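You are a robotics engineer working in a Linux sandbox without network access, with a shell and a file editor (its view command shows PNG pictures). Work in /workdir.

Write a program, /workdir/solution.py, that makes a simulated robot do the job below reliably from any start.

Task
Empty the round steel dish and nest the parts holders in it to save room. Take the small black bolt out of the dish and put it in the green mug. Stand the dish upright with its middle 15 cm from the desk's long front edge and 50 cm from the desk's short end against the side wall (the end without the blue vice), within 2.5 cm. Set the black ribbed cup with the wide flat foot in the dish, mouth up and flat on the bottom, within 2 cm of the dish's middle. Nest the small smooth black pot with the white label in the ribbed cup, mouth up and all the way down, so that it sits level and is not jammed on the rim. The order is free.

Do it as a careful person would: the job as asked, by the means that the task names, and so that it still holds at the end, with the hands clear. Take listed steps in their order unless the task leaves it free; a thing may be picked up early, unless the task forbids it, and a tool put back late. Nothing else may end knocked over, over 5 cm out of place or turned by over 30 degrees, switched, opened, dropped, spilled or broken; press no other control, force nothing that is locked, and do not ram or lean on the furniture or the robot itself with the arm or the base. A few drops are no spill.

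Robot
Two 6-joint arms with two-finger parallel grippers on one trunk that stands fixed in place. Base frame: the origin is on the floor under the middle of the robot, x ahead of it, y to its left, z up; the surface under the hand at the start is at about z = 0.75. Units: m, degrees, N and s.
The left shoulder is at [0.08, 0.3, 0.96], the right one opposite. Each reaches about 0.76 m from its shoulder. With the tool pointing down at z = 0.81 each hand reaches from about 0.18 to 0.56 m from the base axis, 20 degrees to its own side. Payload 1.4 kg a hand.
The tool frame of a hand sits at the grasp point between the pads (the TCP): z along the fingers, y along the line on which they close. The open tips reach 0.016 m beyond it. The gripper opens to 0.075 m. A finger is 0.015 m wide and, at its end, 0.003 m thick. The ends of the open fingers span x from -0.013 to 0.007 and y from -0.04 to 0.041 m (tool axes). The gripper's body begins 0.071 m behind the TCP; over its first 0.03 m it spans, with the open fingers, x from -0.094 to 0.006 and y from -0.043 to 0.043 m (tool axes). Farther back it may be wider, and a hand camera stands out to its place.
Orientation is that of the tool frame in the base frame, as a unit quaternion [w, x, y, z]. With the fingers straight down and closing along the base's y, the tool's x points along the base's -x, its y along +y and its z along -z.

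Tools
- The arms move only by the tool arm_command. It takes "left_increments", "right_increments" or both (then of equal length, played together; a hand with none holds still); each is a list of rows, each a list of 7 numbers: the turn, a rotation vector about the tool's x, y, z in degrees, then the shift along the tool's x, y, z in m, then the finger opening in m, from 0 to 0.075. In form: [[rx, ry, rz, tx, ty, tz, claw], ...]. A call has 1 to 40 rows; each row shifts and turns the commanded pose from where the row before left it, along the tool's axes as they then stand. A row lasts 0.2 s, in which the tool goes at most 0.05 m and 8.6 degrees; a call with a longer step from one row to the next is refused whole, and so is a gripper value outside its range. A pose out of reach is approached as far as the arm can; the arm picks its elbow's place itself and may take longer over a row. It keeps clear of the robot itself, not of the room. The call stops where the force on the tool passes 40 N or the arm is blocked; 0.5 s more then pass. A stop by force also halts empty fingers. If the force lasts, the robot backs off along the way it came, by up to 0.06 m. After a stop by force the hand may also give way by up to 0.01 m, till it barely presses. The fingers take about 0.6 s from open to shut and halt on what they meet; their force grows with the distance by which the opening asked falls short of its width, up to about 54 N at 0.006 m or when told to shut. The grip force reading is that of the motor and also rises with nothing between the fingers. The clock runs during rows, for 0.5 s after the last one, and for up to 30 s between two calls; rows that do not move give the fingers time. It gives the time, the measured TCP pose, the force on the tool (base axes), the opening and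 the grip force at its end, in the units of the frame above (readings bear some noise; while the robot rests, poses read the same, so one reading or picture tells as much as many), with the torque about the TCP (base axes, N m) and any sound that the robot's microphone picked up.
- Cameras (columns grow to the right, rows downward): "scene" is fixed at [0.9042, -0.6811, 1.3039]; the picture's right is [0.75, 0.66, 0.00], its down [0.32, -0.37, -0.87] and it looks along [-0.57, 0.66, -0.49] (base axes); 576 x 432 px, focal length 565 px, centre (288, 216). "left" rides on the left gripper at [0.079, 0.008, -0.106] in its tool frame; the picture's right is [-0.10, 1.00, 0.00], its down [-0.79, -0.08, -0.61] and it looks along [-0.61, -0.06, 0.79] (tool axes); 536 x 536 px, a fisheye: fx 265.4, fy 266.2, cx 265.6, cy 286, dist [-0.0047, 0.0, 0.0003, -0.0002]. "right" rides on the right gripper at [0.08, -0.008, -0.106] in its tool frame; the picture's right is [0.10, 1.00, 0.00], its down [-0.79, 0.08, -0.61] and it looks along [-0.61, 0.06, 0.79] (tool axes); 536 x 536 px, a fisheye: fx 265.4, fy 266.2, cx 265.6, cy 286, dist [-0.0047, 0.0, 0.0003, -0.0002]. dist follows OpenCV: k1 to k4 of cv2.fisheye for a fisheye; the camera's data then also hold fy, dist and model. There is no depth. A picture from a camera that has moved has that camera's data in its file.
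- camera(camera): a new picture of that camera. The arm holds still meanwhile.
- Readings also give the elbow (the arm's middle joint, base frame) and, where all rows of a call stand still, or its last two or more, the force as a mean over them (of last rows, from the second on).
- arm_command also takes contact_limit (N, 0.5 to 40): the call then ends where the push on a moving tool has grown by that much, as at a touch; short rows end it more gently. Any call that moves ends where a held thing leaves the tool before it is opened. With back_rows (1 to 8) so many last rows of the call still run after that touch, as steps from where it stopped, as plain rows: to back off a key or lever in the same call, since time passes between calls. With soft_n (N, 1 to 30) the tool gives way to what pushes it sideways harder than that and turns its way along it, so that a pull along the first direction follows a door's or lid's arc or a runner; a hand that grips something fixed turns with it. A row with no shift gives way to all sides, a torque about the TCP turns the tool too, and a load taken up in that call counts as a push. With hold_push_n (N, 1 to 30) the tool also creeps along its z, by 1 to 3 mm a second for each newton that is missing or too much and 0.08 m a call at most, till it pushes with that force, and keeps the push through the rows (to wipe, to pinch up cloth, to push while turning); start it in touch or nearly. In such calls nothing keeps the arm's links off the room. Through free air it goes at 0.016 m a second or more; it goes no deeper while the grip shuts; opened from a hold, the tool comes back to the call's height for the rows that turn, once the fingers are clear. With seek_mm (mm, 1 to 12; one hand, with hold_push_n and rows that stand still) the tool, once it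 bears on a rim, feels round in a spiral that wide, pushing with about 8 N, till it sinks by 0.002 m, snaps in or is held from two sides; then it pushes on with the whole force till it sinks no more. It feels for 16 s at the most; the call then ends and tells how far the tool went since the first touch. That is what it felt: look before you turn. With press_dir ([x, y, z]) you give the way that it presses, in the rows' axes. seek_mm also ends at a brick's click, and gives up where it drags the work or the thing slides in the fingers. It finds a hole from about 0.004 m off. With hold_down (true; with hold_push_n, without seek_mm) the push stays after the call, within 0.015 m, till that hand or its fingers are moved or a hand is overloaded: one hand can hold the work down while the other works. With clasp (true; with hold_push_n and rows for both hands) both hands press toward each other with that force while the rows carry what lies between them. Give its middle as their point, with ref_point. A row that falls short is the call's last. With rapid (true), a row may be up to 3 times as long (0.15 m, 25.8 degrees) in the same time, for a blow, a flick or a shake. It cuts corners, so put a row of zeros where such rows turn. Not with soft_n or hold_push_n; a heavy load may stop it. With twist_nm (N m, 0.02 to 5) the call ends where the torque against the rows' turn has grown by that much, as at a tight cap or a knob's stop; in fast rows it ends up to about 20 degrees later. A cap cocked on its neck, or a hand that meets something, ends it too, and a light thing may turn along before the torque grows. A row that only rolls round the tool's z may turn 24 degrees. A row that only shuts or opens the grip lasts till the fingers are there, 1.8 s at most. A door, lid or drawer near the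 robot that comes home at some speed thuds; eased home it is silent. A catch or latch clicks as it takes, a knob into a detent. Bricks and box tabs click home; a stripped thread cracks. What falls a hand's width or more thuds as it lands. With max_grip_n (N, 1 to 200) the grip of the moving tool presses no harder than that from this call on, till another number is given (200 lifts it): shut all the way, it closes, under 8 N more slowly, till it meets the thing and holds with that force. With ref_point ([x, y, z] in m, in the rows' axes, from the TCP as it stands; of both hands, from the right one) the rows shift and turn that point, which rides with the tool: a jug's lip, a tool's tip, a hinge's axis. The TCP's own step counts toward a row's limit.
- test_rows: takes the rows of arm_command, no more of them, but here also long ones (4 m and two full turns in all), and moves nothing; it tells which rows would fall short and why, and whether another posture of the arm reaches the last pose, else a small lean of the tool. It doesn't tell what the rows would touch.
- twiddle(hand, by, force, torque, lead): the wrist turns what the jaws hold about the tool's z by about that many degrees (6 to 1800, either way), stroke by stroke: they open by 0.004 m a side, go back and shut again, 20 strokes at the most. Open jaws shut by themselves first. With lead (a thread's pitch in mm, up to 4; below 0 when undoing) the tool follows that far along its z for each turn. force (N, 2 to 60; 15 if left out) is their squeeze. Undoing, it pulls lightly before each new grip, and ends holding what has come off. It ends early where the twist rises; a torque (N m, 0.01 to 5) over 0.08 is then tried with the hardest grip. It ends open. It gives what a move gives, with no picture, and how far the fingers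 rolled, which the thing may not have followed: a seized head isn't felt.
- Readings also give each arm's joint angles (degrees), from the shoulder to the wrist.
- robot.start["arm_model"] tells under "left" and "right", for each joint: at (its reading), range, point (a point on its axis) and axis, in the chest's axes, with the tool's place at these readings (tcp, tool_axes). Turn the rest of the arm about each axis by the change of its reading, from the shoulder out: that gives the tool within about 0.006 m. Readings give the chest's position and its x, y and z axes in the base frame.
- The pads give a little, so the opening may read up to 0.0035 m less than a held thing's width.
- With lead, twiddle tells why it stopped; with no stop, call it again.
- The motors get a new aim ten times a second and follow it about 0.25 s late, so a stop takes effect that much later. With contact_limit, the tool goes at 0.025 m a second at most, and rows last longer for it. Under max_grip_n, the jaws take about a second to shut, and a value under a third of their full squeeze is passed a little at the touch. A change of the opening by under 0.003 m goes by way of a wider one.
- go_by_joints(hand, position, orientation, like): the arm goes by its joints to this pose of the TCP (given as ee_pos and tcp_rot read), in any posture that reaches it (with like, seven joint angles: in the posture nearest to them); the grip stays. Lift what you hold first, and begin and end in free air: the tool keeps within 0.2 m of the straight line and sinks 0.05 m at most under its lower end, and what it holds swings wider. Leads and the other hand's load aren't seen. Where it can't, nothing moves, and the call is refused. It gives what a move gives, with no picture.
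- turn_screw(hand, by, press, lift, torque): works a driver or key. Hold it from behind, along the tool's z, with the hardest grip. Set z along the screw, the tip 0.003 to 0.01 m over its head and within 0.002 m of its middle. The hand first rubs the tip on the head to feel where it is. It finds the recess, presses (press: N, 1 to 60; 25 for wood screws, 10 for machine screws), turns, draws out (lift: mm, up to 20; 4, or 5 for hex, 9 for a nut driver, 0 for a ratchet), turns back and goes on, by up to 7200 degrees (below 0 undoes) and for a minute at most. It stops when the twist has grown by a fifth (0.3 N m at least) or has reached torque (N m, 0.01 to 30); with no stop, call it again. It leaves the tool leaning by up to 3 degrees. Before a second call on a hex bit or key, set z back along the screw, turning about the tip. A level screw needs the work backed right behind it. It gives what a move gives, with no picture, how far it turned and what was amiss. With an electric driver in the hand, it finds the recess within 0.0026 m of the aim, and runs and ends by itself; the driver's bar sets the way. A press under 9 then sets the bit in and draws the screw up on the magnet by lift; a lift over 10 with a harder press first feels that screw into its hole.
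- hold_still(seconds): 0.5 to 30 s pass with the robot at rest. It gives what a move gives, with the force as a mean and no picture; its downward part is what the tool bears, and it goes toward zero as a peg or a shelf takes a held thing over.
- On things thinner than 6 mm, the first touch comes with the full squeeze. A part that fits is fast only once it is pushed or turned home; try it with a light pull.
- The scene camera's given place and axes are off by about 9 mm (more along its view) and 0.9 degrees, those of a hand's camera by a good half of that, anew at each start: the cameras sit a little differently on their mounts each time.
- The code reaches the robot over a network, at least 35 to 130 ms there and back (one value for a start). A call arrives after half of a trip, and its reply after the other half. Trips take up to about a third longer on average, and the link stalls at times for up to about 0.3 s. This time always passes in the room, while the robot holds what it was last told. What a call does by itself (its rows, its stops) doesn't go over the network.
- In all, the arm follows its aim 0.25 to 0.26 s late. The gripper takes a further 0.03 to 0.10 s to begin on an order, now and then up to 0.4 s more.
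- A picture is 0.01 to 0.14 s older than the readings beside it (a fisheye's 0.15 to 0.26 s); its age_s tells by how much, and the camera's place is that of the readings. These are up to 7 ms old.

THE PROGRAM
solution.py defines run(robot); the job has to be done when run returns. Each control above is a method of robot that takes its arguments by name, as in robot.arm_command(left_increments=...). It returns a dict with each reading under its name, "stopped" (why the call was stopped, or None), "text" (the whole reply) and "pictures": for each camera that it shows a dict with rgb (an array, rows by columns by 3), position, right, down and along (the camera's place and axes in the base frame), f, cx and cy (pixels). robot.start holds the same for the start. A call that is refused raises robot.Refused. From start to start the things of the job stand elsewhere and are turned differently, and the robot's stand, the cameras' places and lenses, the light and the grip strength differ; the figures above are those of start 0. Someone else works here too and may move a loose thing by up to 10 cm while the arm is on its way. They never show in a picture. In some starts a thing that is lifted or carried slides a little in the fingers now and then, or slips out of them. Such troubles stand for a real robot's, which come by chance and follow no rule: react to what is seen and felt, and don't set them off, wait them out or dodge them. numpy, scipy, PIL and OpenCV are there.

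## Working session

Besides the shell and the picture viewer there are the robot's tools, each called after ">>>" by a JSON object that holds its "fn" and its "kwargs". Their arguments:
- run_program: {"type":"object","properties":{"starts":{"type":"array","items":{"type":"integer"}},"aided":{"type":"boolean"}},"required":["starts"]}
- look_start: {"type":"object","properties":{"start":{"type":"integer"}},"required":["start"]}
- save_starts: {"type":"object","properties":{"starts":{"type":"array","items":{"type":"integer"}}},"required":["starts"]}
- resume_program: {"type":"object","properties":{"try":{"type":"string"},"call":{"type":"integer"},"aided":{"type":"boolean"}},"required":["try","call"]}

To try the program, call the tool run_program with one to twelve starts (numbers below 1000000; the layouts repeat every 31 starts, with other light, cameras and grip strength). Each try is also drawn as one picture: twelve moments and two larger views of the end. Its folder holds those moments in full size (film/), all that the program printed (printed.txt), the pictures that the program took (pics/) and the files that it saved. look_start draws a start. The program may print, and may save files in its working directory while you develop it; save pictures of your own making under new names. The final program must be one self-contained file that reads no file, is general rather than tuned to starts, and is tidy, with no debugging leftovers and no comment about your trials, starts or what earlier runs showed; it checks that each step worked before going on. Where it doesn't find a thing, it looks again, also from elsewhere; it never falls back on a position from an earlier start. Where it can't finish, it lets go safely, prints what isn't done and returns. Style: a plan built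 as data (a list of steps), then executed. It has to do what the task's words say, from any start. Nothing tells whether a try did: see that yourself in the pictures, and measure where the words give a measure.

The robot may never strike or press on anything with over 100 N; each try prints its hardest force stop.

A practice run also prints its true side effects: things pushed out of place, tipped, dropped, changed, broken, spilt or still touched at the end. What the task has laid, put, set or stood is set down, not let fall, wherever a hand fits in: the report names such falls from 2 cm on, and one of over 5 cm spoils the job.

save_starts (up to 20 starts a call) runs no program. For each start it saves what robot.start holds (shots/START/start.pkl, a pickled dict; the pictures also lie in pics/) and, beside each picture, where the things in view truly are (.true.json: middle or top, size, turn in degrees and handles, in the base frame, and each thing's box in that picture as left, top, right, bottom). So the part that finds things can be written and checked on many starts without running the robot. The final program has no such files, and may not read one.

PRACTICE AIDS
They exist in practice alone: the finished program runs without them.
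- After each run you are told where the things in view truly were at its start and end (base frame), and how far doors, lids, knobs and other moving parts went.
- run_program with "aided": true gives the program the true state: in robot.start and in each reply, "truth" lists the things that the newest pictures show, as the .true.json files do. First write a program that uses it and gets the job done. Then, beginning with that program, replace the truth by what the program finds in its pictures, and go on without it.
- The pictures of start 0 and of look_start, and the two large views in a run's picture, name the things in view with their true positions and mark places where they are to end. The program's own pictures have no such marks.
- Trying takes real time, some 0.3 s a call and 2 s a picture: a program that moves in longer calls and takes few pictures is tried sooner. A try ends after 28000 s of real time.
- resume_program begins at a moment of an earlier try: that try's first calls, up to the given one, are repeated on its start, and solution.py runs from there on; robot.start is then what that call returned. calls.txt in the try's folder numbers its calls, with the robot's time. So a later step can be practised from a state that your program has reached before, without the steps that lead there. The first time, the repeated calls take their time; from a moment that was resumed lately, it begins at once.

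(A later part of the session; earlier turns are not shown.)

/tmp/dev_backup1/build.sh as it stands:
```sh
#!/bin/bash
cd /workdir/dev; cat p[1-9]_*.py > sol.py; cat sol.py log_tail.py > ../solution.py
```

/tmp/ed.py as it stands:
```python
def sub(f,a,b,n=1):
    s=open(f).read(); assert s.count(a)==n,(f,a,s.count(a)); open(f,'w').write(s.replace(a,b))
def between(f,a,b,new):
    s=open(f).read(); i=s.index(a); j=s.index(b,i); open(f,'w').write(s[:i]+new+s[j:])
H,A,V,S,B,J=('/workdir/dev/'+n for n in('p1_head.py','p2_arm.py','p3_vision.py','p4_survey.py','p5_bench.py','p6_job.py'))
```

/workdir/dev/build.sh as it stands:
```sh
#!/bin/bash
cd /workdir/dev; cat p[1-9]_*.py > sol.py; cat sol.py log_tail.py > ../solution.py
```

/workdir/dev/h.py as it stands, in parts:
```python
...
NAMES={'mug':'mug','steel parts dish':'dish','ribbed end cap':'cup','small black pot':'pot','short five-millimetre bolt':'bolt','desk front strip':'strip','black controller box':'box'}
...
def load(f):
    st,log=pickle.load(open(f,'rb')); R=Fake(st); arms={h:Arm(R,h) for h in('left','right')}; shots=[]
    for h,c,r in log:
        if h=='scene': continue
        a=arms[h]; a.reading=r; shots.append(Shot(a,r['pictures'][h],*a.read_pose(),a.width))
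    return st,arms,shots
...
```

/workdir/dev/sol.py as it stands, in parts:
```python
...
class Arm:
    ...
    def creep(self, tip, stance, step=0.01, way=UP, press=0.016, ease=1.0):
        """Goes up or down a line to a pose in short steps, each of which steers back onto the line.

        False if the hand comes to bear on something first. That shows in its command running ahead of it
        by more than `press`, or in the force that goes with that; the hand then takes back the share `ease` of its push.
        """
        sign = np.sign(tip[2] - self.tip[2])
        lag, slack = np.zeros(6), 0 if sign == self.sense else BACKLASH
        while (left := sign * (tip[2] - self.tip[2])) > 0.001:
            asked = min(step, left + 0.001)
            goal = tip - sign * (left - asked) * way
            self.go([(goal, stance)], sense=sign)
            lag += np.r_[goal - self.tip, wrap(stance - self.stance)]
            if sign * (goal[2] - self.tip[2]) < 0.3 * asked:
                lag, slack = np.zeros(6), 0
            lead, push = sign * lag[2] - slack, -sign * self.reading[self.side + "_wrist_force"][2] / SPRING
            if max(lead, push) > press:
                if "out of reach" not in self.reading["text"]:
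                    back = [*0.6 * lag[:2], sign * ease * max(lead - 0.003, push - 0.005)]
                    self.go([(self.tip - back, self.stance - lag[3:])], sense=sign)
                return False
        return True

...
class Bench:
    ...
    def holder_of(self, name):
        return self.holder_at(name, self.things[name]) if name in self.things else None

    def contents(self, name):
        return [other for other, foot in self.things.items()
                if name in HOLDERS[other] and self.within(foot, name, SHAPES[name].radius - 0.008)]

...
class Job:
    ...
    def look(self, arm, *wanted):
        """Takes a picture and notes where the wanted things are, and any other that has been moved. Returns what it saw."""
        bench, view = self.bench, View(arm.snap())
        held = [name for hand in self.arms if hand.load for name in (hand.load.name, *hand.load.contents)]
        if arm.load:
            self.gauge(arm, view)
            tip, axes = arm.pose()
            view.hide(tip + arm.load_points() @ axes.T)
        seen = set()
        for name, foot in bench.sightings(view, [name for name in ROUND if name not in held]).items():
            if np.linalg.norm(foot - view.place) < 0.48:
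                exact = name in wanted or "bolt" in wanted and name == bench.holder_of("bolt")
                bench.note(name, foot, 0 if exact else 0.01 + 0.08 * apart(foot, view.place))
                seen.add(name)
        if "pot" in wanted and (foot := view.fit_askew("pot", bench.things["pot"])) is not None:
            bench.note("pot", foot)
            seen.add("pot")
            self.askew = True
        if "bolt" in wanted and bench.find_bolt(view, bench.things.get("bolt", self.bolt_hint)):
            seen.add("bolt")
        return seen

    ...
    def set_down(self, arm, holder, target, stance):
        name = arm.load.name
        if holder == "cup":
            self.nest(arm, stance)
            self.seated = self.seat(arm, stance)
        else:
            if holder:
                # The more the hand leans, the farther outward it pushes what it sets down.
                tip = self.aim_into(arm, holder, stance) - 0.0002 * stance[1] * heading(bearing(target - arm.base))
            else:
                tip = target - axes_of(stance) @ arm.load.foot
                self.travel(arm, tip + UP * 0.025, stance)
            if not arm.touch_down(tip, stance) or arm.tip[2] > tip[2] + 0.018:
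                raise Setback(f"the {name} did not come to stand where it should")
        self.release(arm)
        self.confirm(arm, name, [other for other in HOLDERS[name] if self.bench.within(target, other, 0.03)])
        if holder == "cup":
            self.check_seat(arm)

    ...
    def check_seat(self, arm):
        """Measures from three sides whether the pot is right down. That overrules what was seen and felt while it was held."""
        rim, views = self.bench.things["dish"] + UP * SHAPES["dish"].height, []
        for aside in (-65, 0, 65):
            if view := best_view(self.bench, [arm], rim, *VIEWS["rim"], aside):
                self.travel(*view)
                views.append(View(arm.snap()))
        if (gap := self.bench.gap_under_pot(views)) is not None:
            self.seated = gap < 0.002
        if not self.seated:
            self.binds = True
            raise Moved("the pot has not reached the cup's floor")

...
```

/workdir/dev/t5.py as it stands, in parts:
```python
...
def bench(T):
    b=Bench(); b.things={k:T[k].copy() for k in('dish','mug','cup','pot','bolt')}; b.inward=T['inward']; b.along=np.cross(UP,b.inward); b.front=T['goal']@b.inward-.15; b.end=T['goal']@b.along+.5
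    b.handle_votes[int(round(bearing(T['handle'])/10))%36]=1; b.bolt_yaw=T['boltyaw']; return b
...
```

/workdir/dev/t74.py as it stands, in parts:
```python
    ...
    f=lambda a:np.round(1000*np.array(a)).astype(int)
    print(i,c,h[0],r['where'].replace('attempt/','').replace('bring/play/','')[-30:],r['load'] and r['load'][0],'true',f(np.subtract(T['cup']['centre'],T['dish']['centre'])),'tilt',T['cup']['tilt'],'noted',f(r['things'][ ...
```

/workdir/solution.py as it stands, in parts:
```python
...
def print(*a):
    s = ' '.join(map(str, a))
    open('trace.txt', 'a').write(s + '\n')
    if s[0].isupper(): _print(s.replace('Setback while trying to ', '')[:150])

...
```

>>> {"fn": "run_program", "kwargs": {"starts": [195,190,175,179,132,137,126,164], "aided": true}}

```text
start 195: the program ran to its end; ended at 462 s after 367 calls; force stops 0; side effects: none; picture: runs/065_start195/film.png
truly, at the start (base frame, m): short five-millimetre bolt middle [0.46, -0.091, 0.767], turned -90.0 degrees; mug middle [0.48, -0.323, 0.797], turned -61.0 degrees; steel parts dish middle [0.46, -0.08, 0.771], turned -90.0 degrees; desk front strip top [0.445, -0.55, 0.75], turned -90.0 degrees; ribbed end cap middle [0.441, 0.354, 0.762], turned 137.0 degrees; small black pot middle [0.354, 0.254, 0.767], turned -93.0 degrees; medium eight-millimetre bolt middle [0.608, 0.223, 0.755], turned -80.0 degrees; cross screwdriver middle [0.615, -0.5, 0.765], turned -82.0 degrees; long eight-millimetre bolt middle [0.601, 0.513, 0.755], turned -100.0 degrees; short eight-millimetre bolt middle [0.666, 0.499, 0.755], turned -60.0 degrees; vented controller lid middle [0.659, -0.072, 0.784], turned -61.0 degrees; black controller box middle [0.666, -0.069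, 0.766], turned -69.0 degrees; black controller box cord middle [0.767, 0.178, 0.764]; long six-millimetre bolt middle [0.745, 0.113, 0.754], turned 110.0 degrees; yellow bolt middle [0.615, -0.64, 0.768], turned -78.0 degrees; yellow nut middle [0.615, -0.64, 0.764], turned -78.0 degrees
truly, at the end (base frame, m): mug middle [0.48, -0.323, 0.797], turned -61.0 degrees; steel parts dish middle [0.47, 0.101, 0.771], turned -72.0 degrees; desk front strip top [0.445, -0.55, 0.75], turned -90.0 degrees; ribbed end cap middle [0.473, 0.101, 0.776], turned 106.0 degrees; small black pot middle [0.473, 0.101, 0.785], turned -100.0 degrees; medium eight-millimetre bolt middle [0.608, 0.223, 0.755], turned -80.0 degrees; cross screwdriver middle [0.615, -0.5, 0.765], turned -82.0 degrees; long eight-millimetre bolt middle [0.601, 0.513, 0.755], turned -100.0 degrees
truly, parts that move: controller power button slides from 0 (shut) to 2 (open) mm: -0 at the start, -0 to -0 on the way, -0 at the end
Gap 3 4.6
nest the pot in the cup: the pot has not reached the cup's floor
Gap 3 -0.2
All done.

start 190: the program ran to its end; ended at 435 s after 352 calls; force stops 0; side effects: none; picture: runs/065_start190/film.png
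truly, at the start (base frame, m): short five-millimetre bolt middle [0.261, -0.39, 0.767], turned -135.0 degrees; mug middle [0.038, -0.511, 0.797], turned 95.0 degrees; steel parts dish middle [0.269, -0.382, 0.771], turned -135.0 degrees; desk front strip top [-0.074, -0.704, 0.75], turned -135.0 degrees; ribbed end cap middle [0.651, -0.089, 0.762], turned 102.0 degrees; small black pot middle [0.535, -0.028, 0.767], turned 178.0 degrees; controller power button middle [0.416, -0.472, 0.768], slid to -0.0 (shut 0.0, open 0.002); medium eight-millimetre bolt middle [0.587, -0.273, 0.755], turned -125.0 degrees; vented controller lid middle [0.415, -0.517, 0.784], turned -106.0 degrees; black controller box middle [0.422, -0.52, 0.766], turned -114.0 degrees; long six-millimetre bolt middle [0.607, -0.448, 0.754], turned 65.0 degrees; black controller box cord middle [0.668, -0.417, 0.764]; short six-millimetre bolt middle [0.63, -0.486, 0.754], turned 15.0 degrees; six-millimetre nut middle [0.668, -0.477, 0.752], turned -118.0 degrees; controller plug middle [0.826, -0.402, 0.88], turned -135.0 degrees
truly, at the end (base frame, m): mug middle [0.038, -0.511, 0.797], turned 95.0 degrees; steel parts dish middle [0.411, -0.256, 0.771], turned -100.0 degrees; desk front strip top [-0.074, -0.704, 0.75], turned -135.0 degrees; ribbed end cap middle [0.425, -0.26, 0.776], turned 94.0 degrees; small black pot middle [0.425, -0.26, 0.786], turned 146.0 degrees; vented controller lid middle [0.415, -0.517, 0.784], turned -106.0 degrees; black controller box middle [0.422, -0.52, 0.766], turned -114.0 degrees; medium eight-millimetre bolt middle [0.587, -0.273, 0.755], turned -125.0 degrees; long six-millimetre bolt middle [0.607, -0.448, 0.754], turned 65.0 degrees; short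 six-millimetre bolt middle [0.63, -0.486, 0.754], turned 15.0 degrees
truly, parts that move: controller power button slides from 0 (shut) to 2 (open) mm: -0 at the start, -0 to -0 on the way, -0 at the end
Gap 3 3.2
nest the pot in the cup: the pot has not reached the cup's floor
Gap 3 -0.7
All done.

start 175: the program ran to its end; ended at 556 s after 447 calls; force stops 0; side effects: none; picture: runs/065_start175/film.png
truly, at the start (base frame, m): short five-millimetre bolt middle [0.56, -0.091, 0.767], turned -90.0 degrees; mug middle [0.582, -0.369, 0.797], turned 24.0 degrees; steel parts dish middle [0.56, -0.08, 0.771], turned -90.0 degrees; desk front strip top [0.545, -0.55, 0.75], turned -90.0 degrees; ribbed end cap middle [0.589, 0.375, 0.762], turned -75.0 degrees; small black pot middle [0.451, 0.35, 0.767], turned -118.0 degrees; medium eight-millimetre bolt middle [0.708, 0.223, 0.755], turned -80.0 degrees; cross screwdriver middle [0.715, -0.5, 0.765], turned -82.0 degrees; long eight-millimetre bolt middle [0.701, 0.513, 0.755], turned -100.0 degrees; vented controller lid middle [0.759, -0.072, 0.784], turned -61.0 degrees; short eight-millimetre bolt middle [0.766, 0.499, 0.755], turned -60.0 degrees; black controller box middle [0.766, -0.069, 0.766], turned -69.0 degrees
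truly, at the end (base frame, m): mug middle [0.582, -0.369, 0.797], turned 24.0 degrees; steel parts dish middle [0.572, 0.097, 0.771], turned -71.0 degrees; desk front strip top [0.545, -0.55, 0.75], turned -90.0 degrees; ribbed end cap middle [0.571, 0.096, 0.776], turned -97.0 degrees; small black pot middle [0.571, 0.096, 0.785], turned -149.0 degrees
truly, parts that move: controller power button slides from 0 (shut) to 2 (open) mm: -0 at the start, -0 to -0 on the way, -0 at the end
Gap 3 4.1
nest the pot in the cup: the pot has not reached the cup's floor
Gap 3 0.2
All done.

start 179: the program ran to its end; ended at 388 s after 344 calls; force stops 0; side effects: none; picture: runs/065_start179/film.png
truly, at the start (base frame, m): short five-millimetre bolt middle [0.56, -0.091, 0.767], turned -90.0 degrees; mug middle [0.478, -0.281, 0.797], turned 111.0 degrees; steel parts dish middle [0.56, -0.08, 0.771], turned -90.0 degrees; desk front strip top [0.545, -0.55, 0.75], turned -90.0 degrees; ribbed end cap middle [0.603, 0.321, 0.762], turned -143.0 degrees; small black pot middle [0.501, 0.35, 0.767], turned 141.0 degrees; medium eight-millimetre bolt middle [0.708, 0.223, 0.755], turned -80.0 degrees; cross screwdriver middle [0.715, -0.5, 0.765], turned -82.0 degrees; long eight-millimetre bolt middle [0.701, 0.513, 0.755], turned -100.0 degrees; short eight-millimetre bolt middle [0.766, 0.499, 0.755], turned -60.0 degrees; vented controller lid middle [0.759, -0.072, 0.784], turned -61.0 degrees; black controller box middle [0.766, -0.069, 0.766], turned -69.0 degrees
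truly, at the end (base frame, m): mug middle [0.478, -0.281, 0.797], turned 111.0 degrees; steel parts dish middle [0.567, 0.097, 0.771], turned -71.0 degrees; desk front strip top [0.545, -0.55, 0.75], turned -90.0 degrees; ribbed end cap middle [0.568, 0.096, 0.776], turned -173.0 degrees; small black pot middle [0.568, 0.096, 0.785], turned 110.0 degrees
truly, parts that move: controller power button slides from 0 (shut) to 2 (open) mm: -0 at the start, -0 to -0 on the way, -0 at the end
put the bolt in the mug: the fingers did not get hold of the bolt
Gap 3 -0.3
All done.

start 132: the program ran to its end; ended at 334 s after 301 calls; force stops 0; side effects: none; picture: runs/065_start132/film.png
truly, at the start (base frame, m): short five-millimetre bolt middle [0.46, -0.091, 0.767], turned -90.0 degrees; mug middle [0.529, -0.273, 0.797], turned -141.0 degrees; steel parts dish middle [0.46, -0.08, 0.771], turned -90.0 degrees; desk front strip top [0.445, -0.55, 0.75], turned -90.0 degrees; ribbed end cap middle [0.403, 0.249, 0.762], turned 113.0 degrees; small black pot middle [0.366, 0.35, 0.767], turned -58.0 degrees; cross screwdriver middle [0.615, -0.5, 0.765], turned -82.0 degrees; vented controller lid middle [0.659, -0.072, 0.784], turned -61.0 degrees; black controller box middle [0.666, -0.069, 0.766], turned -69.0 degrees; yellow bolt middle [0.615, -0.64, 0.768], turned -78.0 degrees; yellow nut middle [0.615, -0.64, 0.764], turned -78.0 degrees
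truly, at the end (base frame, m): mug middle [0.529, -0.273, 0.797], turned -141.0 degrees; steel parts dish middle [0.468, 0.11, 0.771], turned -69.0 degrees; desk front strip top [0.445, -0.55, 0.75], turned -90.0 degrees; ribbed end cap middle [0.463, 0.111, 0.776], turned 84.0 degrees; small black pot middle [0.463, 0.111, 0.787], turned -99.0 degrees; medium eight-millimetre bolt middle [0.608, 0.223, 0.755], turned -80.0 degrees; cross screwdriver middle [0.615, -0.5, 0.765], turned -82.0 degrees; long eight-millimetre bolt middle [0.601, 0.513, 0.755], turned -100.0 degrees
truly, parts that move: controller power button slides from 0 (shut) to 2 (open) mm: -0 at the start, -0 to -0 on the way, -0 at the end
set the ribbed cup in the dish: the cup is not where it was
Gap 3 0.6
All done.

start 137: the program ran to its end; ended at 732 s after 539 calls; force stops 0; side effects: none; picture: runs/065_start137/film.png
truly, at the start (base frame, m): short five-millimetre bolt middle [0.51, -0.091, 0.767], turned -90.0 degrees; mug middle [0.457, -0.239, 0.797], turned -78.0 degrees; steel parts dish middle [0.51, -0.08, 0.771], turned -90.0 degrees; desk front strip top [0.495, -0.55, 0.75], turned -90.0 degrees; ribbed end cap middle [0.557, 0.397, 0.762], turned 68.0 degrees; small black pot middle [0.449, 0.271, 0.767], turned -156.0 degrees; medium eight-millimetre bolt middle [0.658, 0.223, 0.755], turned -80.0 degrees; cross screwdriver middle [0.665, -0.5, 0.765], turned -82.0 degrees; long eight-millimetre bolt middle [0.651, 0.513, 0.755], turned -100.0 degrees; vented controller lid middle [0.709, -0.072, 0.784], turned -61.0 degrees; short eight-millimetre bolt middle [0.716, 0.499, 0.755], turned -60.0 degrees; black controller box middle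 [0.716, -0.069, 0.766], turned -69.0 degrees
truly, at the end (base frame, m): mug middle [0.457, -0.238, 0.797], turned -78.0 degrees; steel parts dish middle [0.524, 0.099, 0.771], turned -77.0 degrees; desk front strip top [0.495, -0.55, 0.75], turned -90.0 degrees; ribbed end cap middle [0.537, 0.1, 0.776], turned 18.0 degrees; small black pot middle [0.537, 0.1, 0.785], turned 173.0 degrees
truly, parts that move: controller power button slides from 0 (shut) to 2 (open) mm: -0 at the start, -0 to -0 on the way, -0 at the end
Gap 3 4.0
nest the pot in the cup: the pot has not reached the cup's floor
Gap 3 -0.1
Gap 3 0.3
All done.

start 126: the program ran to its end; ended at 344 s after 299 calls; force stops 0; side effects: none; picture: runs/065_start126/film.png
truly, at the start (base frame, m): short five-millimetre bolt middle [0.51, -0.091, 0.767], turned -90.0 degrees; mug middle [0.533, -0.375, 0.797], turned 139.0 degrees; steel parts dish middle [0.51, -0.08, 0.771], turned -90.0 degrees; desk front strip top [0.495, -0.55, 0.75], turned -90.0 degrees; ribbed end cap middle [0.596, 0.266, 0.762], turned -5.0 degrees; small black pot middle [0.452, 0.251, 0.767], turned 91.0 degrees; medium eight-millimetre bolt middle [0.658, 0.223, 0.755], turned -80.0 degrees; cross screwdriver middle [0.665, -0.5, 0.765], turned -82.0 degrees; long eight-millimetre bolt middle [0.651, 0.513, 0.755], turned -100.0 degrees; short eight-millimetre bolt middle [0.716, 0.499, 0.755], turned -60.0 degrees; vented controller lid middle [0.709, -0.072, 0.784], turned -61.0 degrees; black controller box middle [0.716, -0.069, 0.766], turned -69.0 degrees; yellow bolt middle [0.665, -0.64, 0.768], turned -78.0 degrees; yellow nut middle [0.665, -0.64, 0.764], turned -78.0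 degrees
truly, at the end (base frame, m): mug middle [0.533, -0.375, 0.797], turned 140.0 degrees; steel parts dish middle [0.516, 0.102, 0.771], turned -72.0 degrees; desk front strip top [0.495, -0.55, 0.75], turned -90.0 degrees; ribbed end cap middle [0.517, 0.109, 0.776], turned -31.0 degrees; small black pot middle [0.517, 0.109, 0.785], turned 72.0 degrees
truly, parts that move: controller power button slides from 0 (shut) to 2 (open) mm: -0 at the start, -0 to -0 on the way, -0 at the end
Gap 3 0.3
All done.

start 164: the program ran to its end; ended at 433 s after 357 calls; force stops 0; side effects: none; picture: runs/065_start164/film.png
truly, at the start (base frame, m): short five-millimetre bolt middle [0.46, -0.091, 0.767], turned -90.0 degrees; mug middle [0.48, -0.323, 0.797], turned -61.0 degrees; steel parts dish middle [0.46, -0.08, 0.771], turned -90.0 degrees; desk front strip top [0.445, -0.55, 0.75], turned -90.0 degrees; ribbed end cap middle [0.441, 0.354, 0.762], turned 137.0 degrees; small black pot middle [0.354, 0.254, 0.767], turned -93.0 degrees; cross screwdriver middle [0.615, -0.5, 0.765], turned -82.0 degrees; vented controller lid middle [0.659, -0.072, 0.784], turned -61.0 degrees; black controller box middle [0.666, -0.069, 0.766], turned -69.0 degrees; yellow bolt middle [0.615, -0.64, 0.768], turned -78.0 degrees; yellow nut middle [0.615, -0.64, 0.764], turned -78.0 degrees
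truly, at the end (base frame, m): mug middle [0.48, -0.323, 0.797], turned -61.0 degrees; steel parts dish middle [0.469, 0.099, 0.771], turned -69.0 degrees; desk front strip top [0.445, -0.55, 0.75], turned -90.0 degrees; ribbed end cap middle [0.464, 0.106, 0.776], turned 107.0 degrees; small black pot middle [0.464, 0.106, 0.785], turned -98.0 degrees; medium eight-millimetre bolt middle [0.608, 0.223, 0.755], turned -80.0 degrees; cross screwdriver middle [0.615, -0.5, 0.765], turned -82.0 degrees; long eight-millimetre bolt middle [0.601, 0.513, 0.755], turned -100.0 degrees
truly, parts that move: controller power button slides from 0 (shut) to 2 (open) mm: -0 at the start, -0 to -0 on the way, -0 at the end
Gap 3 4.3
nest the pot in the cup: the pot has not reached the cup's floor
Gap 3 0.2
All done.
```

```bash
cd /workdir; cp dev/sol.py solution.py; cat > dev/t78.py <<'EOF'
from h import *
calls=pickle.load(open('runs/065_start179/calls.pkl','rb'))
n0=next(n for n,(name,k,r) in enumerate(calls) if 'take/release' in r['where'])
for n in range(n0-7,n0+2):
    name,k,r=calls[n]; s=r['side']; T={NAMES[t['name']]:t for t in r.get('truth',[]) if t['name'] in NAMES}
    if s+'_ee_pos' in r: print(' ',n,r['where'].split('take/')[-1][:18],np.round(1000*np.array(r[s+'_ee_pos']),1),r[s+'_wrist_force'],'w',r[s+'_width'],r['stopped'],T.get('bolt',{}).get('centre'),T.get('bolt',{}).get('yaw'))
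f=lambda a:np.round(1000*np.array(a)).astype(int)
for run,c0 in(('137',230),('132',262)):
  st,log=pickle.load(open(f'runs/065_start{run}/log.pkl','rb')); print(run)
  for i,(h,c,r) in enumerate(log):
    if c<c0: continue
    T={NAMES[t['name']]:t for t in r.get('truth',[]) if t['name'] in NAMES}
    if 'cup' not in T or 'dish' not in T or 'pot' not in T or 'check_seat' in r['where'] and 'check_seat' in log[i-1][2]['where']: continue
    print(i,c,h[0],r['where'].replace('attempt/','').replace('bring/play/','').replace('/approach/sight/look','')[-22:],r['load'] and r['load'][0],'cup',f(np.subtract(T['cup']['centre'],T['dish']['centre'])),'pot',f(np.subtract(T['pot']['centre'],T['cup']['centre'])),'tilt',T['cup']['tilt'],T['pot']['tilt'],'noted',f(r['things']['cup']-r['things']['dish'])[:2],f(r['things']['pot']-r['things']['cup'])[:2])
EOF
python3 dev/t78.py | cut -c1-200 | head -70
```

```text
  52 touch_down/creep [562.4 -87.2 782.8] [9.5, 3.7, 3.6] w 0.0256 None [0.56, -0.091, 0.767] -90.0
  53 grip [562.2 -87.6 781.6] [1.8, -0.2, 1.8] w 0.0118 None [0.56, -0.091, 0.767] -90.0
  54 touch_down/creep [562.4 -87.4 781.1] [-5.4, -2.0, 4.1] w 0.0118 None [0.561, -0.091, 0.767] -92.0
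  55 touch_down/creep [564.9 -87.8 780.5] [-12.1, -5.6, 5.5] w 0.0118 None [0.562, -0.091, 0.767] -95.0
  56 touch_down/creep [564.8 -88.1 780.6] [-1.4, 0.1, 5.4] w 0.0118 None [0.562, -0.091, 0.767] -95.0
  57 touch_down/creep [568.1 -86.  781.1] [6.8, 2.6, 4.6] w 0.0118 None [0.564, -0.091, 0.767] -105.0
  58 grip [570.9 -85.1 784.3] [1.4, 0.7, 4.7] w 0.0002 None [0.568, -0.09, 0.767] -101.0
  59 release/grip [570.8 -86.6 780.4] [-4.9, -2.0, 3.4] w 0.0079 None [0.55, -0.079, 0.767] -101.0
  60 release/creep [566.6 -88.5 780.8] [-7.2, -3.6, 1.5] w 0.008 None [0.55, -0.079, 0.767] -101.0
137
25 231 l set_down/nest/aim_into pot cup [-2  2  5] pot [ 3  1 64] tilt 0 1 noted [-3  1] [-72 172]
26 257 l set_down/confirm/look None cup [0 1 5] pot [ 0  0 13] tilt 0 1 noted [-4  1] [ 2 -1]
27 261 l set_down/check_seat None cup [0 1 5] pot [ 0  0 13] tilt 0 1 noted [-1  0] [0 0]
30 272 l take None cup [0 1 5] pot [ 0  0 13] tilt 0 1 noted [-1  0] [0 0]
31 280 l take None cup [0 1 5] pot [ 0  0 13] tilt 0 1 noted [-1  0] [0 1]
32 295 l take/look pot cup [0 3 5] pot [ 3 -1 36] tilt 0 1 noted [-1  0] [0 0]
33 300 l set_down/nest/aim_into pot cup [0 3 5] pot [ 3 -1 63] tilt 0 1 noted [-1  0] [0 0]
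34 333 l set_down/_s/seat pot cup [11 -2  5] pot [ 0  0 14] tilt 0 1 noted [-2  1] [ 1 -1]
35 336 l set_down/_s/seat pot cup [12 -3  5] pot [ 0  0 14] tilt 0 1 noted [-2  1] [ 1 -1]
36 360 l set_down/_s/seat pot cup [16 -5  5] pot [0 0 9] tilt 0 1 noted [-2  1] [ 1 -1]
37 371 l set_down/confirm/look None cup [16 -5  5] pot [0 0 9] tilt 0 0 noted [-2  1] [ 15 -10]
38 375 l set_down/check_seat None cup [16 -5  5] pot [0 0 9] tilt 0 0 noted [14 -6] [0 0]
41 387 l take None cup [16 -5  5] pot [0 0 9] tilt 0 0 noted [14 -6] [0 0]
42 396 l take None cup [16 -5  5] pot [0 0 9] tilt 0 0 noted [15 -4] [-1 -1]
43 407 l take/look cup cup [15 -3 23] pot [ 0  0 10] tilt 1 1 noted [14 -6] [0 0]
44 413 l set_down/aim_into cup cup [ 2  0 54] pot [0 0 9] tilt 0 0 noted [14 -6] [0 0]
45 435 l set_down/confirm/look None cup [0 1 5] pot [0 0 9] tilt 0 0 noted [-1  1] [16 -6]
46 442 l take None cup [0 1 5] pot [0 0 9] tilt 0 0 noted [-1  1] [16 -6]
47 449 l take None cup [0 1 5] pot [0 0 9] tilt 0 0 noted [-1  1] [0 1]
48 463 l take/look pot cup [1 4 5] pot [ 0  0 27] tilt 0 0 noted [-1  1] [0 2]
49 468 l set_down/nest/aim_into pot cup [1 4 5] pot [ 2 -1 62] tilt 0 0 noted [-1  1] [0 2]
50 503 l set_down/_s/seat pot cup [13  1  5] pot [ 0  0 10] tilt 0 2 noted [-1  3] [0 0]
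51 513 l set_down/confirm/look None cup [13  1  5] pot [0 0 9] tilt 0 0 noted [-1  3] [14 -5]
52 517 l set_down/check_seat None cup [13  1  5] pot [0 0 9] tilt 0 0 noted [12  1] [0 0]
55 530 l inspect/look None cup [13  1  5] pot [0 0 9] tilt 0 0 noted [12  1] [0 0]
56 535 r inspect/look None cup [13  1  5] pot [0 0 9] tilt 0 0 noted [12  1] [0 0]
132
28 272 l set_down/confirm/look None cup [-5  1  5] pot [ 0  0 11] tilt 0 1 noted [-3 -1] [0 2]
29 276 l set_down/check_seat None cup [-5  1  5] pot [ 0  0 11] tilt 0 1 noted [-4  1] [0 0]
32 292 l inspect/look None cup [-5  1  5] pot [ 0  0 11] tilt 0 1 noted [-4  1] [0 0]
33 297 r inspect/look None cup [-5  1  5] pot [ 0  0 11] tilt 0 1 noted [-4  1] [0 0]
```

```bash
cd /workdir; cat > /tmp/e3.py <<'EOF'
exec(open('/tmp/ed.py').read())
sub(J,'''                exact = name in wanted or "bolt" in wanted and name == bench.holder_of("bolt")
''','''                exact = name in wanted or "bolt" in wanted and name == bench.holder_of("bolt")
                exact |= "cup" in wanted and name in bench.contents("cup")
''')
sub(J,"self.seated = gap < 0.002","self.seated = gap < 0.0015")
EOF
python3 /tmp/e3.py && bash dev/build.sh && cp dev/sol.py solution.py && cp dev/sol.py dev/cand_066.py && diff dev/cand_062.py solution.py; md5sum solution.py; python3 -m pyflakes solution.py 2>&1 | head -3
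```

```text
818a819,836
>     def gap_under_pot(self, views):
>         """How far the nested pot is above the cup's floor; None if too few of these pictures show it.
> 
>         The higher its mouth is, the more that shifts against the dish's rim from one view to the next.
>         """
>         shifts, slopes = [], []
>         for view in views:
>             feet = self.sightings(view, ("dish", "cup", "pot"))
>             if {"dish", "pot"} <= feet.keys():
>                 mouth, rim = (feet[name] + UP * SHAPES[name].height for name in ("pot", "dish"))
>                 shifts.append(view.slide(mouth, rim[2]) - rim)
>                 slopes.append((mouth - view.place) / (view.place - mouth)[2])
>         if len(slopes) < 2 or np.var(slopes, 0).sum() < 0.08:
>             return None
>         slopes = slopes - np.mean(slopes, 0)
>         above_rim = np.sum(slopes * shifts) / np.sum(slopes ** 2)
>         return above_rim + SHAPES["dish"].height - FLOORS["dish"] - SHAPES[NESTS[0]].height
> 
1035,1037c1053,1058
< def best_view(bench, arms, point, heights, slants):
<     """An arm, a fingertip place and a stance from which the camera sees a point; the first height and slant are best."""
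<     stances, views = box_corners(YAWS, np.arange(-10, 31, 10), (0,)), []
---
> def best_view(bench, arms, point, heights, slants, aside=0):
>     """An arm, a fingertip place and a stance from which the camera sees a point.
> 
>     The first height and slant are best, and a look that is turned by `aside` from the way that the arm reaches out.
>     """
>     stances, views = box_corners(YAWS, np.arange(-10, 41, 10), (0,)), []
1042c1063,1064
<         cost += abs(wrap(stances[:, 0] - bearing(point - arm.base))) / 80 + 0.7 * (apart(arm.tip, point) > 0.15)
---
>         cost += abs(wrap(stances[:, 0] - bearing(point - arm.base) - aside)) / (30 if aside else 80)
>         cost += 0.7 * (apart(arm.tip, point) > 0.15)
1054,1055c1076,1077
< # The heights and the slants from which the camera looks into the mug, and at things in the open.
< VIEWS = {"mug": ((0.235, 0.21), (0, 6, 12)), "open": ((0.2, 0.17), (20, 30, 40))}
---
> # The heights and the slants from which the camera looks into the mug, at things in the open, and across the dish's rim.
> VIEWS = {"mug": ((0.235, 0.21), (0, 6, 12)), "open": ((0.2, 0.17), (20, 30, 40)), "rim": ((0.145, 0.13), (44, 50))}
1067a1090
>         self.binds = False  # whether it has been found to stick above that floor
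1119a1143
>                 exact |= "cup" in wanted and name in bench.contents("cup")
1194c1218
<         if not arm.holds or arm.width > WIDTHS[name][1]:
---
>         if arm.reading["stopped"] or not arm.holds or arm.width > WIDTHS[name][1]:
1244,1245c1268,1269
<         if holder == "cup" and not self.seated:
<             raise Setback("the pot was neither seen nor felt to reach the cup's floor")
---
>         if holder == "cup":
>             self.check_seat(arm)
1270c1294
<         for turns in range(5):
---
>         for turns in range(1 if self.binds else 0, 5):
1287a1312,1324
> 
>     def check_seat(self, arm):
>         """Measures from three sides whether the pot is right down. That overrules what was seen and felt while it was held."""
>         rim, views = self.bench.things["dish"] + UP * SHAPES["dish"].height, []
>         for aside in (-65, 0, 65):
>             if view := best_view(self.bench, [arm], rim, *VIEWS["rim"], aside):
>                 self.travel(*view)
>                 views.append(View(arm.snap()))
>         if (gap := self.bench.gap_under_pot(views)) is not None:
>             self.seated = gap < 0.0015
>         if not self.seated:
>             self.binds = True
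>             raise Moved("the pot has not reached the cup's floor")
d99d0a9eb92b31a0979179f00292e831  solution.py
python3.13: No module named pyflakes
```

>>> {"fn": "run_program", "kwargs": {"starts": [198,199,200,201,202,203,204,205,206,207,208,209]}}

```text
start 198: the program ran to its end; ended at 344 s after 284 calls; force stops 0; side effects: none; picture: runs/066_start198/film.png
truly, at the start (base frame, m): short five-millimetre bolt middle [0.51, -0.091, 0.767], turned -90.0 degrees; mug middle [0.542, -0.41, 0.797], turned -129.0 degrees; steel parts dish middle [0.51, -0.08, 0.771], turned -90.0 degrees; desk front strip top [0.495, -0.55, 0.75], turned -90.0 degrees; ribbed end cap middle [0.5, 0.225, 0.762], turned 6.0 degrees; small black pot middle [0.451, 0.322, 0.767], turned -148.0 degrees; cross screwdriver middle [0.665, -0.5, 0.765], turned -82.0 degrees; vented controller lid middle [0.709, -0.072, 0.784], turned -61.0 degrees; black controller box middle [0.716, -0.069, 0.766], turned -69.0 degrees; yellow bolt middle [0.665, -0.64, 0.768], turned -78.0 degrees; yellow nut middle [0.665, -0.64, 0.764], turned -78.0 degrees
truly, at the end (base frame, m): mug middle [0.542, -0.41, 0.797], turned -129.0 degrees; steel parts dish middle [0.52, 0.103, 0.771], turned -72.0 degrees; desk front strip top [0.495, -0.55, 0.75], turned -90.0 degrees; ribbed end cap middle [0.517, 0.107, 0.776], turned 3.0 degrees; small black pot middle [0.517, 0.107, 0.785], turned -177.0 degrees
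truly, parts that move: controller power button slides from 0 (shut) to 2 (open) mm: -0 at the start, -0 to -0 on the way, -0 at the end
All done.

start 199: the program ran to its end; ended at 339 s after 288 calls; force stops 0; side effects: none; picture: runs/066_start199/film.png
truly, at the start (base frame, m): short five-millimetre bolt middle [0.51, -0.091, 0.767], turned -90.0 degrees; mug middle [0.457, -0.239, 0.797], turned -78.0 degrees; steel parts dish middle [0.51, -0.08, 0.771], turned -90.0 degrees; desk front strip top [0.495, -0.55, 0.75], turned -90.0 degrees; ribbed end cap middle [0.557, 0.397, 0.762], turned 68.0 degrees; small black pot middle [0.449, 0.271, 0.767], turned -156.0 degrees; medium eight-millimetre bolt middle [0.658, 0.223, 0.755], turned -80.0 degrees; cross screwdriver middle [0.665, -0.5, 0.765], turned -82.0 degrees; long eight-millimetre bolt middle [0.651, 0.513, 0.755], turned -100.0 degrees; vented controller lid middle [0.709, -0.072, 0.784], turned -61.0 degrees; short eight-millimetre bolt middle [0.716, 0.499, 0.755], turned -60.0 degrees; black controller box middle [0.716, -0.069, 0.766], turned -69.0 degrees
truly, at the end (base frame, m): mug middle [0.457, -0.239, 0.797], turned -78.0 degrees; steel parts dish middle [0.52, 0.098, 0.771], turned -73.0 degrees; desk front strip top [0.495, -0.55, 0.75], turned -90.0 degrees; ribbed end cap middle [0.518, 0.102, 0.776], turned 30.0 degrees; small black pot middle [0.518, 0.102, 0.785], turned -176.0 degrees
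truly, parts that move: controller power button slides from 0 (shut) to 2 (open) mm: -0 at the start, -0 to -0 on the way, -0 at the end
All done.

start 200: the program ran to its end; ended at 320 s after 277 calls; force stops 0; side effects: none; picture: runs/066_start200/film.png
truly, at the start (base frame, m): short five-millimetre bolt middle [0.51, -0.091, 0.767], turned -90.0 degrees; mug middle [0.502, -0.409, 0.797], turned -62.0 degrees; steel parts dish middle [0.51, -0.08, 0.771], turned -90.0 degrees; desk front strip top [0.495, -0.55, 0.75], turned -90.0 degrees; ribbed end cap middle [0.498, 0.394, 0.762], turned 46.0 degrees; small black pot middle [0.397, 0.266, 0.767], turned 0.0 degrees; medium eight-millimetre bolt middle [0.658, 0.223, 0.755], turned -80.0 degrees; cross screwdriver middle [0.665, -0.5, 0.765], turned -82.0 degrees; long eight-millimetre bolt middle [0.651, 0.513, 0.755], turned -100.0 degrees; short eight-millimetre bolt middle [0.716, 0.499, 0.755], turned -60.0 degrees; vented controller lid middle [0.709, -0.072, 0.784], turned -61.0 degrees; black controller box middle [0.716, -0.069, 0.766], turned -69.0 degrees; yellow bolt middle [0.665, -0.64, 0.768], turned -78.0 degrees; yellow nut middle [0.665, -0.64, 0.764], turned -78.0 degrees
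truly, at the end (base frame, m): mug middle [0.502, -0.408, 0.797], turned -62.0 degrees; steel parts dish middle [0.522, 0.097, 0.771], turned -72.0 degrees; desk front strip top [0.495, -0.55, 0.75], turned -90.0 degrees; ribbed end cap middle [0.521, 0.099, 0.776], turned 6.0 degrees; small black pot middle [0.521, 0.099, 0.785], turned -20.0 degrees
truly, parts that move: controller power button slides from 0 (shut) to 2 (open) mm: -0 at the start, -0 to -0 on the way, -0 at the end
All done.

start 201: the program ran to its end; ended at 321 s after 286 calls; force stops 0; side effects: none; picture: runs/066_start201/film.png
truly, at the start (base frame, m): short five-millimetre bolt middle [0.56, -0.141, 0.767], turned -90.0 degrees; mug middle [0.486, -0.286, 0.797], turned -177.0 degrees; steel parts dish middle [0.56, -0.13, 0.771], turned -90.0 degrees; desk front strip top [0.545, -0.6, 0.75], turned -90.0 degrees; ribbed end cap middle [0.57, 0.341, 0.762], turned 116.0 degrees; small black pot middle [0.554, 0.191, 0.767], turned -61.0 degrees; medium eight-millimetre bolt middle [0.708, 0.173, 0.755], turned -80.0 degrees; long eight-millimetre bolt middle [0.701, 0.463, 0.755], turned -100.0 degrees; cross screwdriver middle [0.715, -0.55, 0.765], turned -82.0 degrees; vented controller lid middle [0.759, -0.122, 0.784], turned -61.0 degrees; short eight-millimetre bolt middle [0.766, 0.449, 0.755], turned -60.0 degrees; black controller box middle [0.766, -0.119, 0.766], turned -69.0 degrees
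truly, at the end (base frame, m): mug middle [0.486, -0.286, 0.797], turned -177.0 degrees; steel parts dish middle [0.572, 0.04, 0.771], turned -69.0 degrees; desk front strip top [0.545, -0.6, 0.75], turned -90.0 degrees; ribbed end cap middle [0.575, 0.04, 0.776], turned 84.0 degrees; small black pot middle [0.575, 0.04, 0.785], turned -70.0 degrees
truly, parts that move: controller power button slides from 0 (shut) to 2 (open) mm: -0 at the start, -0 to -0 on the way, -0 at the end
All done.

start 202: the program ran to its end; ended at 483 s after 358 calls; force stops 0; side effects: none; picture: runs/066_start202/film.png
truly, at the start (base frame, m): short five-millimetre bolt middle [0.51, -0.091, 0.767], turned -90.0 degrees; mug middle [0.523, -0.277, 0.797], turned 33.0 degrees; steel parts dish middle [0.51, -0.08, 0.771], turned -90.0 degrees; desk front strip top [0.495, -0.55, 0.75], turned -90.0 degrees; ribbed end cap middle [0.586, 0.383, 0.762], turned 5.0 degrees; small black pot middle [0.546, 0.27, 0.767], turned 146.0 degrees; cross screwdriver middle [0.665, -0.5, 0.765], turned -82.0 degrees; vented controller lid middle [0.709, -0.072, 0.784], turned -61.0 degrees; black controller box middle [0.716, -0.069, 0.766], turned -69.0 degrees; yellow bolt middle [0.665, -0.64, 0.768], turned -78.0 degrees; yellow nut middle [0.665, -0.64, 0.764], turned -78.0 degrees
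truly, at the end (base frame, m): mug middle [0.523, -0.277, 0.797], turned 33.0 degrees; steel parts dish middle [0.523, 0.097, 0.771], turned -71.0 degrees; desk front strip top [0.495, -0.55, 0.75], turned -90.0 degrees; ribbed end cap middle [0.532, 0.1, 0.776], turned -33.0 degrees; small black pot middle [0.532, 0.1, 0.785], turned 121.0 degrees
truly, parts that move: controller power button slides from 0 (shut) to 2 (open) mm: -0 at the start, -0 to -0 on the way, -0 at the end
Setback while trying to nest the pot in the cup: the pot is not where it was
All done.

start 203: the program ran to its end; ended at 369 s after 299 calls; force stops 0; side effects: none; picture: runs/066_start203/film.png
truly, at the start (base frame, m): short five-millimetre bolt middle [0.46, -0.041, 0.767], turned -90.0 degrees; mug middle [0.438, -0.275, 0.797], turned -68.0 degrees; steel parts dish middle [0.46, -0.03, 0.771], turned -90.0 degrees; desk front strip top [0.445, -0.5, 0.75], turned -90.0 degrees; ribbed end cap middle [0.554, 0.367, 0.762], turned 69.0 degrees; small black pot middle [0.421, 0.398, 0.767], turned 94.0 degrees; cross screwdriver middle [0.615, -0.45, 0.765], turned -82.0 degrees; yellow bolt middle [0.615, -0.59, 0.768], turned -78.0 degrees; yellow nut middle [0.615, -0.59, 0.764], turned -78.0 degrees; vented controller lid middle [0.659, -0.022, 0.784], turned -61.0 degrees; black controller box middle [0.666, -0.019, 0.766], turned -69.0 degrees; medium spanner middle [0.73, -0.52, 0.754], turned -28.0 degrees; big silver bolt middle [0.65, -0.65, 0.771], turned -78.0 degrees; big silver nut middle [0.65, -0.65, 0.765], turned -78.0 degrees
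truly, at the end (base frame, m): mug middle [0.438, -0.275, 0.797], turned -68.0 degrees; steel parts dish middle [0.474, 0.146, 0.771], turned -65.0 degrees; desk front strip top [0.445, -0.5, 0.75], turned -90.0 degrees; ribbed end cap middle [0.472, 0.148, 0.776], turned 42.0 degrees; small black pot middle [0.472, 0.148, 0.785], turned 42.0 degrees; medium eight-millimetre bolt middle [0.608, 0.273, 0.755], turned -80.0 degrees; cross screwdriver middle [0.615, -0.45, 0.765], turned -82.0 degrees
truly, parts that move: controller power button slides from 0 (shut) to 2 (open) mm: -0 at the start, -0 to -0 on the way, -0 at the end
All done.

start 204: the program ran to its end; ended at 387 s after 348 calls; force stops 0; side effects: none; picture: runs/066_start204/film.png
truly, at the start (base frame, m): short five-millimetre bolt middle [0.56, -0.091, 0.767], turned -90.0 degrees; mug middle [0.508, -0.38, 0.797], turned 177.0 degrees; steel parts dish middle [0.56, -0.08, 0.771], turned -90.0 degrees; desk front strip top [0.545, -0.55, 0.75], turned -90.0 degrees; ribbed end cap middle [0.565, 0.335, 0.762], turned 57.0 degrees; small black pot middle [0.45, 0.335, 0.767], turned 17.0 degrees; medium eight-millimetre bolt middle [0.708, 0.223, 0.755], turned -80.0 degrees; cross screwdriver middle [0.715, -0.5, 0.765], turned -82.0 degrees; long eight-millimetre bolt middle [0.701, 0.513, 0.755], turned -100.0 degrees; vented controller lid middle [0.759, -0.072, 0.784], turned -61.0 degrees; short eight-millimetre bolt middle [0.766, 0.499, 0.755], turned -60.0 degrees; black controller box middle [0.766, -0.069, 0.766], turned -69.0 degrees
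truly, at the end (base frame, m): mug middle [0.508, -0.38, 0.797], turned 177.0 degrees; steel parts dish middle [0.572, 0.098, 0.771], turned -76.0 degrees; desk front strip top [0.545, -0.55, 0.75], turned -90.0 degrees; ribbed end cap middle [0.574, 0.096, 0.776], turned 39.0 degrees; small black pot middle [0.574, 0.096, 0.785], turned -13.0 degrees
truly, parts that move: controller power button slides from 0 (shut) to 2 (open) mm: -0 at the start, -0 to -0 on the way, -0 at the end
Setback while trying to set the ribbed cup in the dish: the cup is not where it was
All done.

start 205: the program ran to its end; ended at 327 s after 274 calls; force stops 0; side effects: none; picture: runs/066_start205/film.png
truly, at the start (base frame, m): short five-millimetre bolt middle [0.51, -0.091, 0.767], turned -90.0 degrees; mug middle [0.518, -0.294, 0.797], turned 177.0 degrees; steel parts dish middle [0.51, -0.08, 0.771], turned -90.0 degrees; desk front strip top [0.495, -0.55, 0.75], turned -90.0 degrees; ribbed end cap middle [0.521, 0.356, 0.762], turned -169.0 degrees; small black pot middle [0.41, 0.325, 0.767], turned 56.0 degrees; cross screwdriver middle [0.665, -0.5, 0.765], turned -82.0 degrees; vented controller lid middle [0.709, -0.072, 0.784], turned -61.0 degrees; black controller box middle [0.716, -0.069, 0.766], turned -69.0 degrees; yellow bolt middle [0.665, -0.64, 0.768], turned -78.0 degrees
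truly, at the end (base frame, m): mug middle [0.518, -0.294, 0.797], turned 177.0 degrees; steel parts dish middle [0.52, 0.098, 0.771], turned -72.0 degrees; desk front strip top [0.495, -0.55, 0.75], turned -90.0 degrees; ribbed end cap middle [0.514, 0.102, 0.776], turned 154.0 degrees; small black pot middle [0.514, 0.102, 0.785], turned 25.0 degrees
truly, parts that move: controller power button slides from 0 (shut) to 2 (open) mm: -0 at the start, -0 to -0 on the way, -0 at the end
All done.

start 206: the program ran to its end; ended at 349 s after 297 calls; force stops 0; side effects: none; picture: runs/066_start206/film.png
truly, at the start (base frame, m): short five-millimetre bolt middle [0.56, -0.091, 0.767], turned -90.0 degrees; mug middle [0.582, -0.369, 0.797], turned 24.0 degrees; steel parts dish middle [0.56, -0.08, 0.771], turned -90.0 degrees; desk front strip top [0.545, -0.55, 0.75], turned -90.0 degrees; ribbed end cap middle [0.589, 0.375, 0.762], turned -75.0 degrees; small black pot middle [0.451, 0.35, 0.767], turned -118.0 degrees; medium eight-millimetre bolt middle [0.708, 0.223, 0.755], turned -80.0 degrees; cross screwdriver middle [0.715, -0.5, 0.765], turned -82.0 degrees; long eight-millimetre bolt middle [0.701, 0.513, 0.755], turned -100.0 degrees; short eight-millimetre bolt middle [0.766, 0.499, 0.755], turned -60.0 degrees; vented controller lid middle [0.759, -0.072, 0.784], turned -61.0 degrees; black controller box middle [0.766, -0.069, 0.766], turned -69.0 degrees
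truly, at the end (base frame, m): mug middle [0.582, -0.369, 0.797], turned 24.0 degrees; steel parts dish middle [0.57, 0.098, 0.771], turned -71.0 degrees; desk front strip top [0.545, -0.55, 0.75], turned -90.0 degrees; ribbed end cap middle [0.571, 0.1, 0.776], turned -97.0 degrees; small black pot middle [0.571, 0.1, 0.785], turned -148.0 degrees
truly, parts that move: controller power button slides from 0 (shut) to 2 (open) mm: -0 at the start, -0 to -0 on the way, -0 at the end
All done.

start 207: the program ran to its end; ended at 341 s after 293 calls; force stops 0; side effects: none; picture: runs/066_start207/film.png
truly, at the start (base frame, m): short five-millimetre bolt middle [0.51, -0.141, 0.767], turned -90.0 degrees; mug middle [0.486, -0.264, 0.797], turned -6.0 degrees; steel parts dish middle [0.51, -0.13, 0.771], turned -90.0 degrees; desk front strip top [0.495, -0.6, 0.75], turned -90.0 degrees; ribbed end cap middle [0.6, 0.338, 0.762], turned -79.0 degrees; small black pot middle [0.418, 0.191, 0.767], turned -68.0 degrees; medium eight-millimetre bolt middle [0.658, 0.173, 0.755], turned -80.0 degrees; long eight-millimetre bolt middle [0.651, 0.463, 0.755], turned -100.0 degrees; short eight-millimetre bolt middle [0.716, 0.449, 0.755], turned -60.0 degrees; vented controller lid middle [0.709, -0.122, 0.784], turned -61.0 degrees; cross screwdriver middle [0.665, -0.55, 0.765], turned -82.0 degrees; black controller box middle [0.716, -0.119, 0.766], turned -69.0 degrees; chalk stub middle [0.769, 0.488, 0.755], turned -66.0 degrees
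truly, at the end (base frame, m): mug middle [0.486, -0.264, 0.797], turned -7.0 degrees; steel parts dish middle [0.518, 0.056, 0.771], turned -66.0 degrees; desk front strip top [0.495, -0.6, 0.75], turned -90.0 degrees; ribbed end cap middle [0.516, 0.052, 0.776], turned -113.0 degrees; small black pot middle [0.516, 0.052, 0.787], turned -64.0 degrees
truly, parts that move: controller power button slides from 0 (shut) to 2 (open) mm: -0 at the start, -0 to -0 on the way, -0 at the end
Setback while trying to nest the pot in the cup: the pot is not where it was
All done.

start 208: the program ran to its end; ended at 324 s after 267 calls; force stops 0; side effects: none; picture: runs/066_start208/film.png
truly, at the start (base frame, m): short five-millimetre bolt middle [0.46, -0.141, 0.767], turned -90.0 degrees; mug middle [0.489, -0.408, 0.797], turned -134.0 degrees; steel parts dish middle [0.46, -0.13, 0.771], turned -90.0 degrees; desk front strip top [0.445, -0.6, 0.75], turned -90.0 degrees; ribbed end cap middle [0.52, 0.344, 0.762], turned 79.0 degrees; small black pot middle [0.398, 0.28, 0.767], turned 78.0 degrees; vented controller lid middle [0.659, -0.122, 0.784], turned -61.0 degrees; black controller box middle [0.666, -0.119, 0.766], turned -69.0 degrees; cross screwdriver middle [0.615, -0.55, 0.765], turned -82.0 degrees
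truly, at the end (base frame, m): mug middle [0.488, -0.408, 0.797], turned -135.0 degrees; steel parts dish middle [0.473, 0.049, 0.771], turned -67.0 degrees; desk front strip top [0.445, -0.6, 0.75], turned -90.0 degrees; ribbed end cap middle [0.474, 0.05, 0.776], turned 47.0 degrees; small black pot middle [0.474, 0.05, 0.785], turned 47.0 degrees; long eight-millimetre bolt middle [0.601, 0.463, 0.755], turned -100.0 degrees; medium eight-millimetre bolt middle [0.608, 0.173, 0.755], turned -80.0 degrees
truly, parts that move: controller power button slides from 0 (shut) to 2 (open) mm: -0 at the start, -0 to -0 on the way, -0 at the end
All done.

start 209: the program ran to its end; ended at 331 s after 269 calls; force stops 0; side effects: none; picture: runs/066_start209/film.png
truly, at the start (base frame, m): short five-millimetre bolt middle [0.51, -0.141, 0.767], turned -90.0 degrees; mug middle [0.504, -0.457, 0.797], turned -168.0 degrees; steel parts dish middle [0.51, -0.13, 0.771], turned -90.0 degrees; desk front strip top [0.495, -0.6, 0.75], turned -90.0 degrees; ribbed end cap middle [0.569, 0.266, 0.762], turned -114.0 degrees; small black pot middle [0.466, 0.309, 0.767], turned -52.0 degrees; medium eight-millimetre bolt middle [0.658, 0.173, 0.755], turned -80.0 degrees; long eight-millimetre bolt middle [0.651, 0.463, 0.755], turned -100.0 degrees; vented controller lid middle [0.709, -0.122, 0.784], turned -61.0 degrees; short eight-millimetre bolt middle [0.716, 0.449, 0.755], turned -60.0 degrees; cross screwdriver middle [0.665, -0.55, 0.765], turned -82.0 degrees; black controller box middle [0.716, -0.119, 0.766], turned -69.0 degrees; chalk stub middle [0.769, 0.488, 0.755], turned -66.0 degrees
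truly, at the end (base frame, m): mug middle [0.504, -0.457, 0.797], turned -168.0 degrees; steel parts dish middle [0.522, 0.052, 0.771], turned -68.0 degrees; desk front strip top [0.495, -0.6, 0.75], turned -90.0 degrees; ribbed end cap middle [0.527, 0.049, 0.776], turned -133.0 degrees; small black pot middle [0.527, 0.049, 0.785], turned -82.0 degrees
truly, parts that move: controller power button slides from 0 (shut) to 2 (open) mm: -0 at the start, -0 to -0 on the way, -0 at the end
All done.
```

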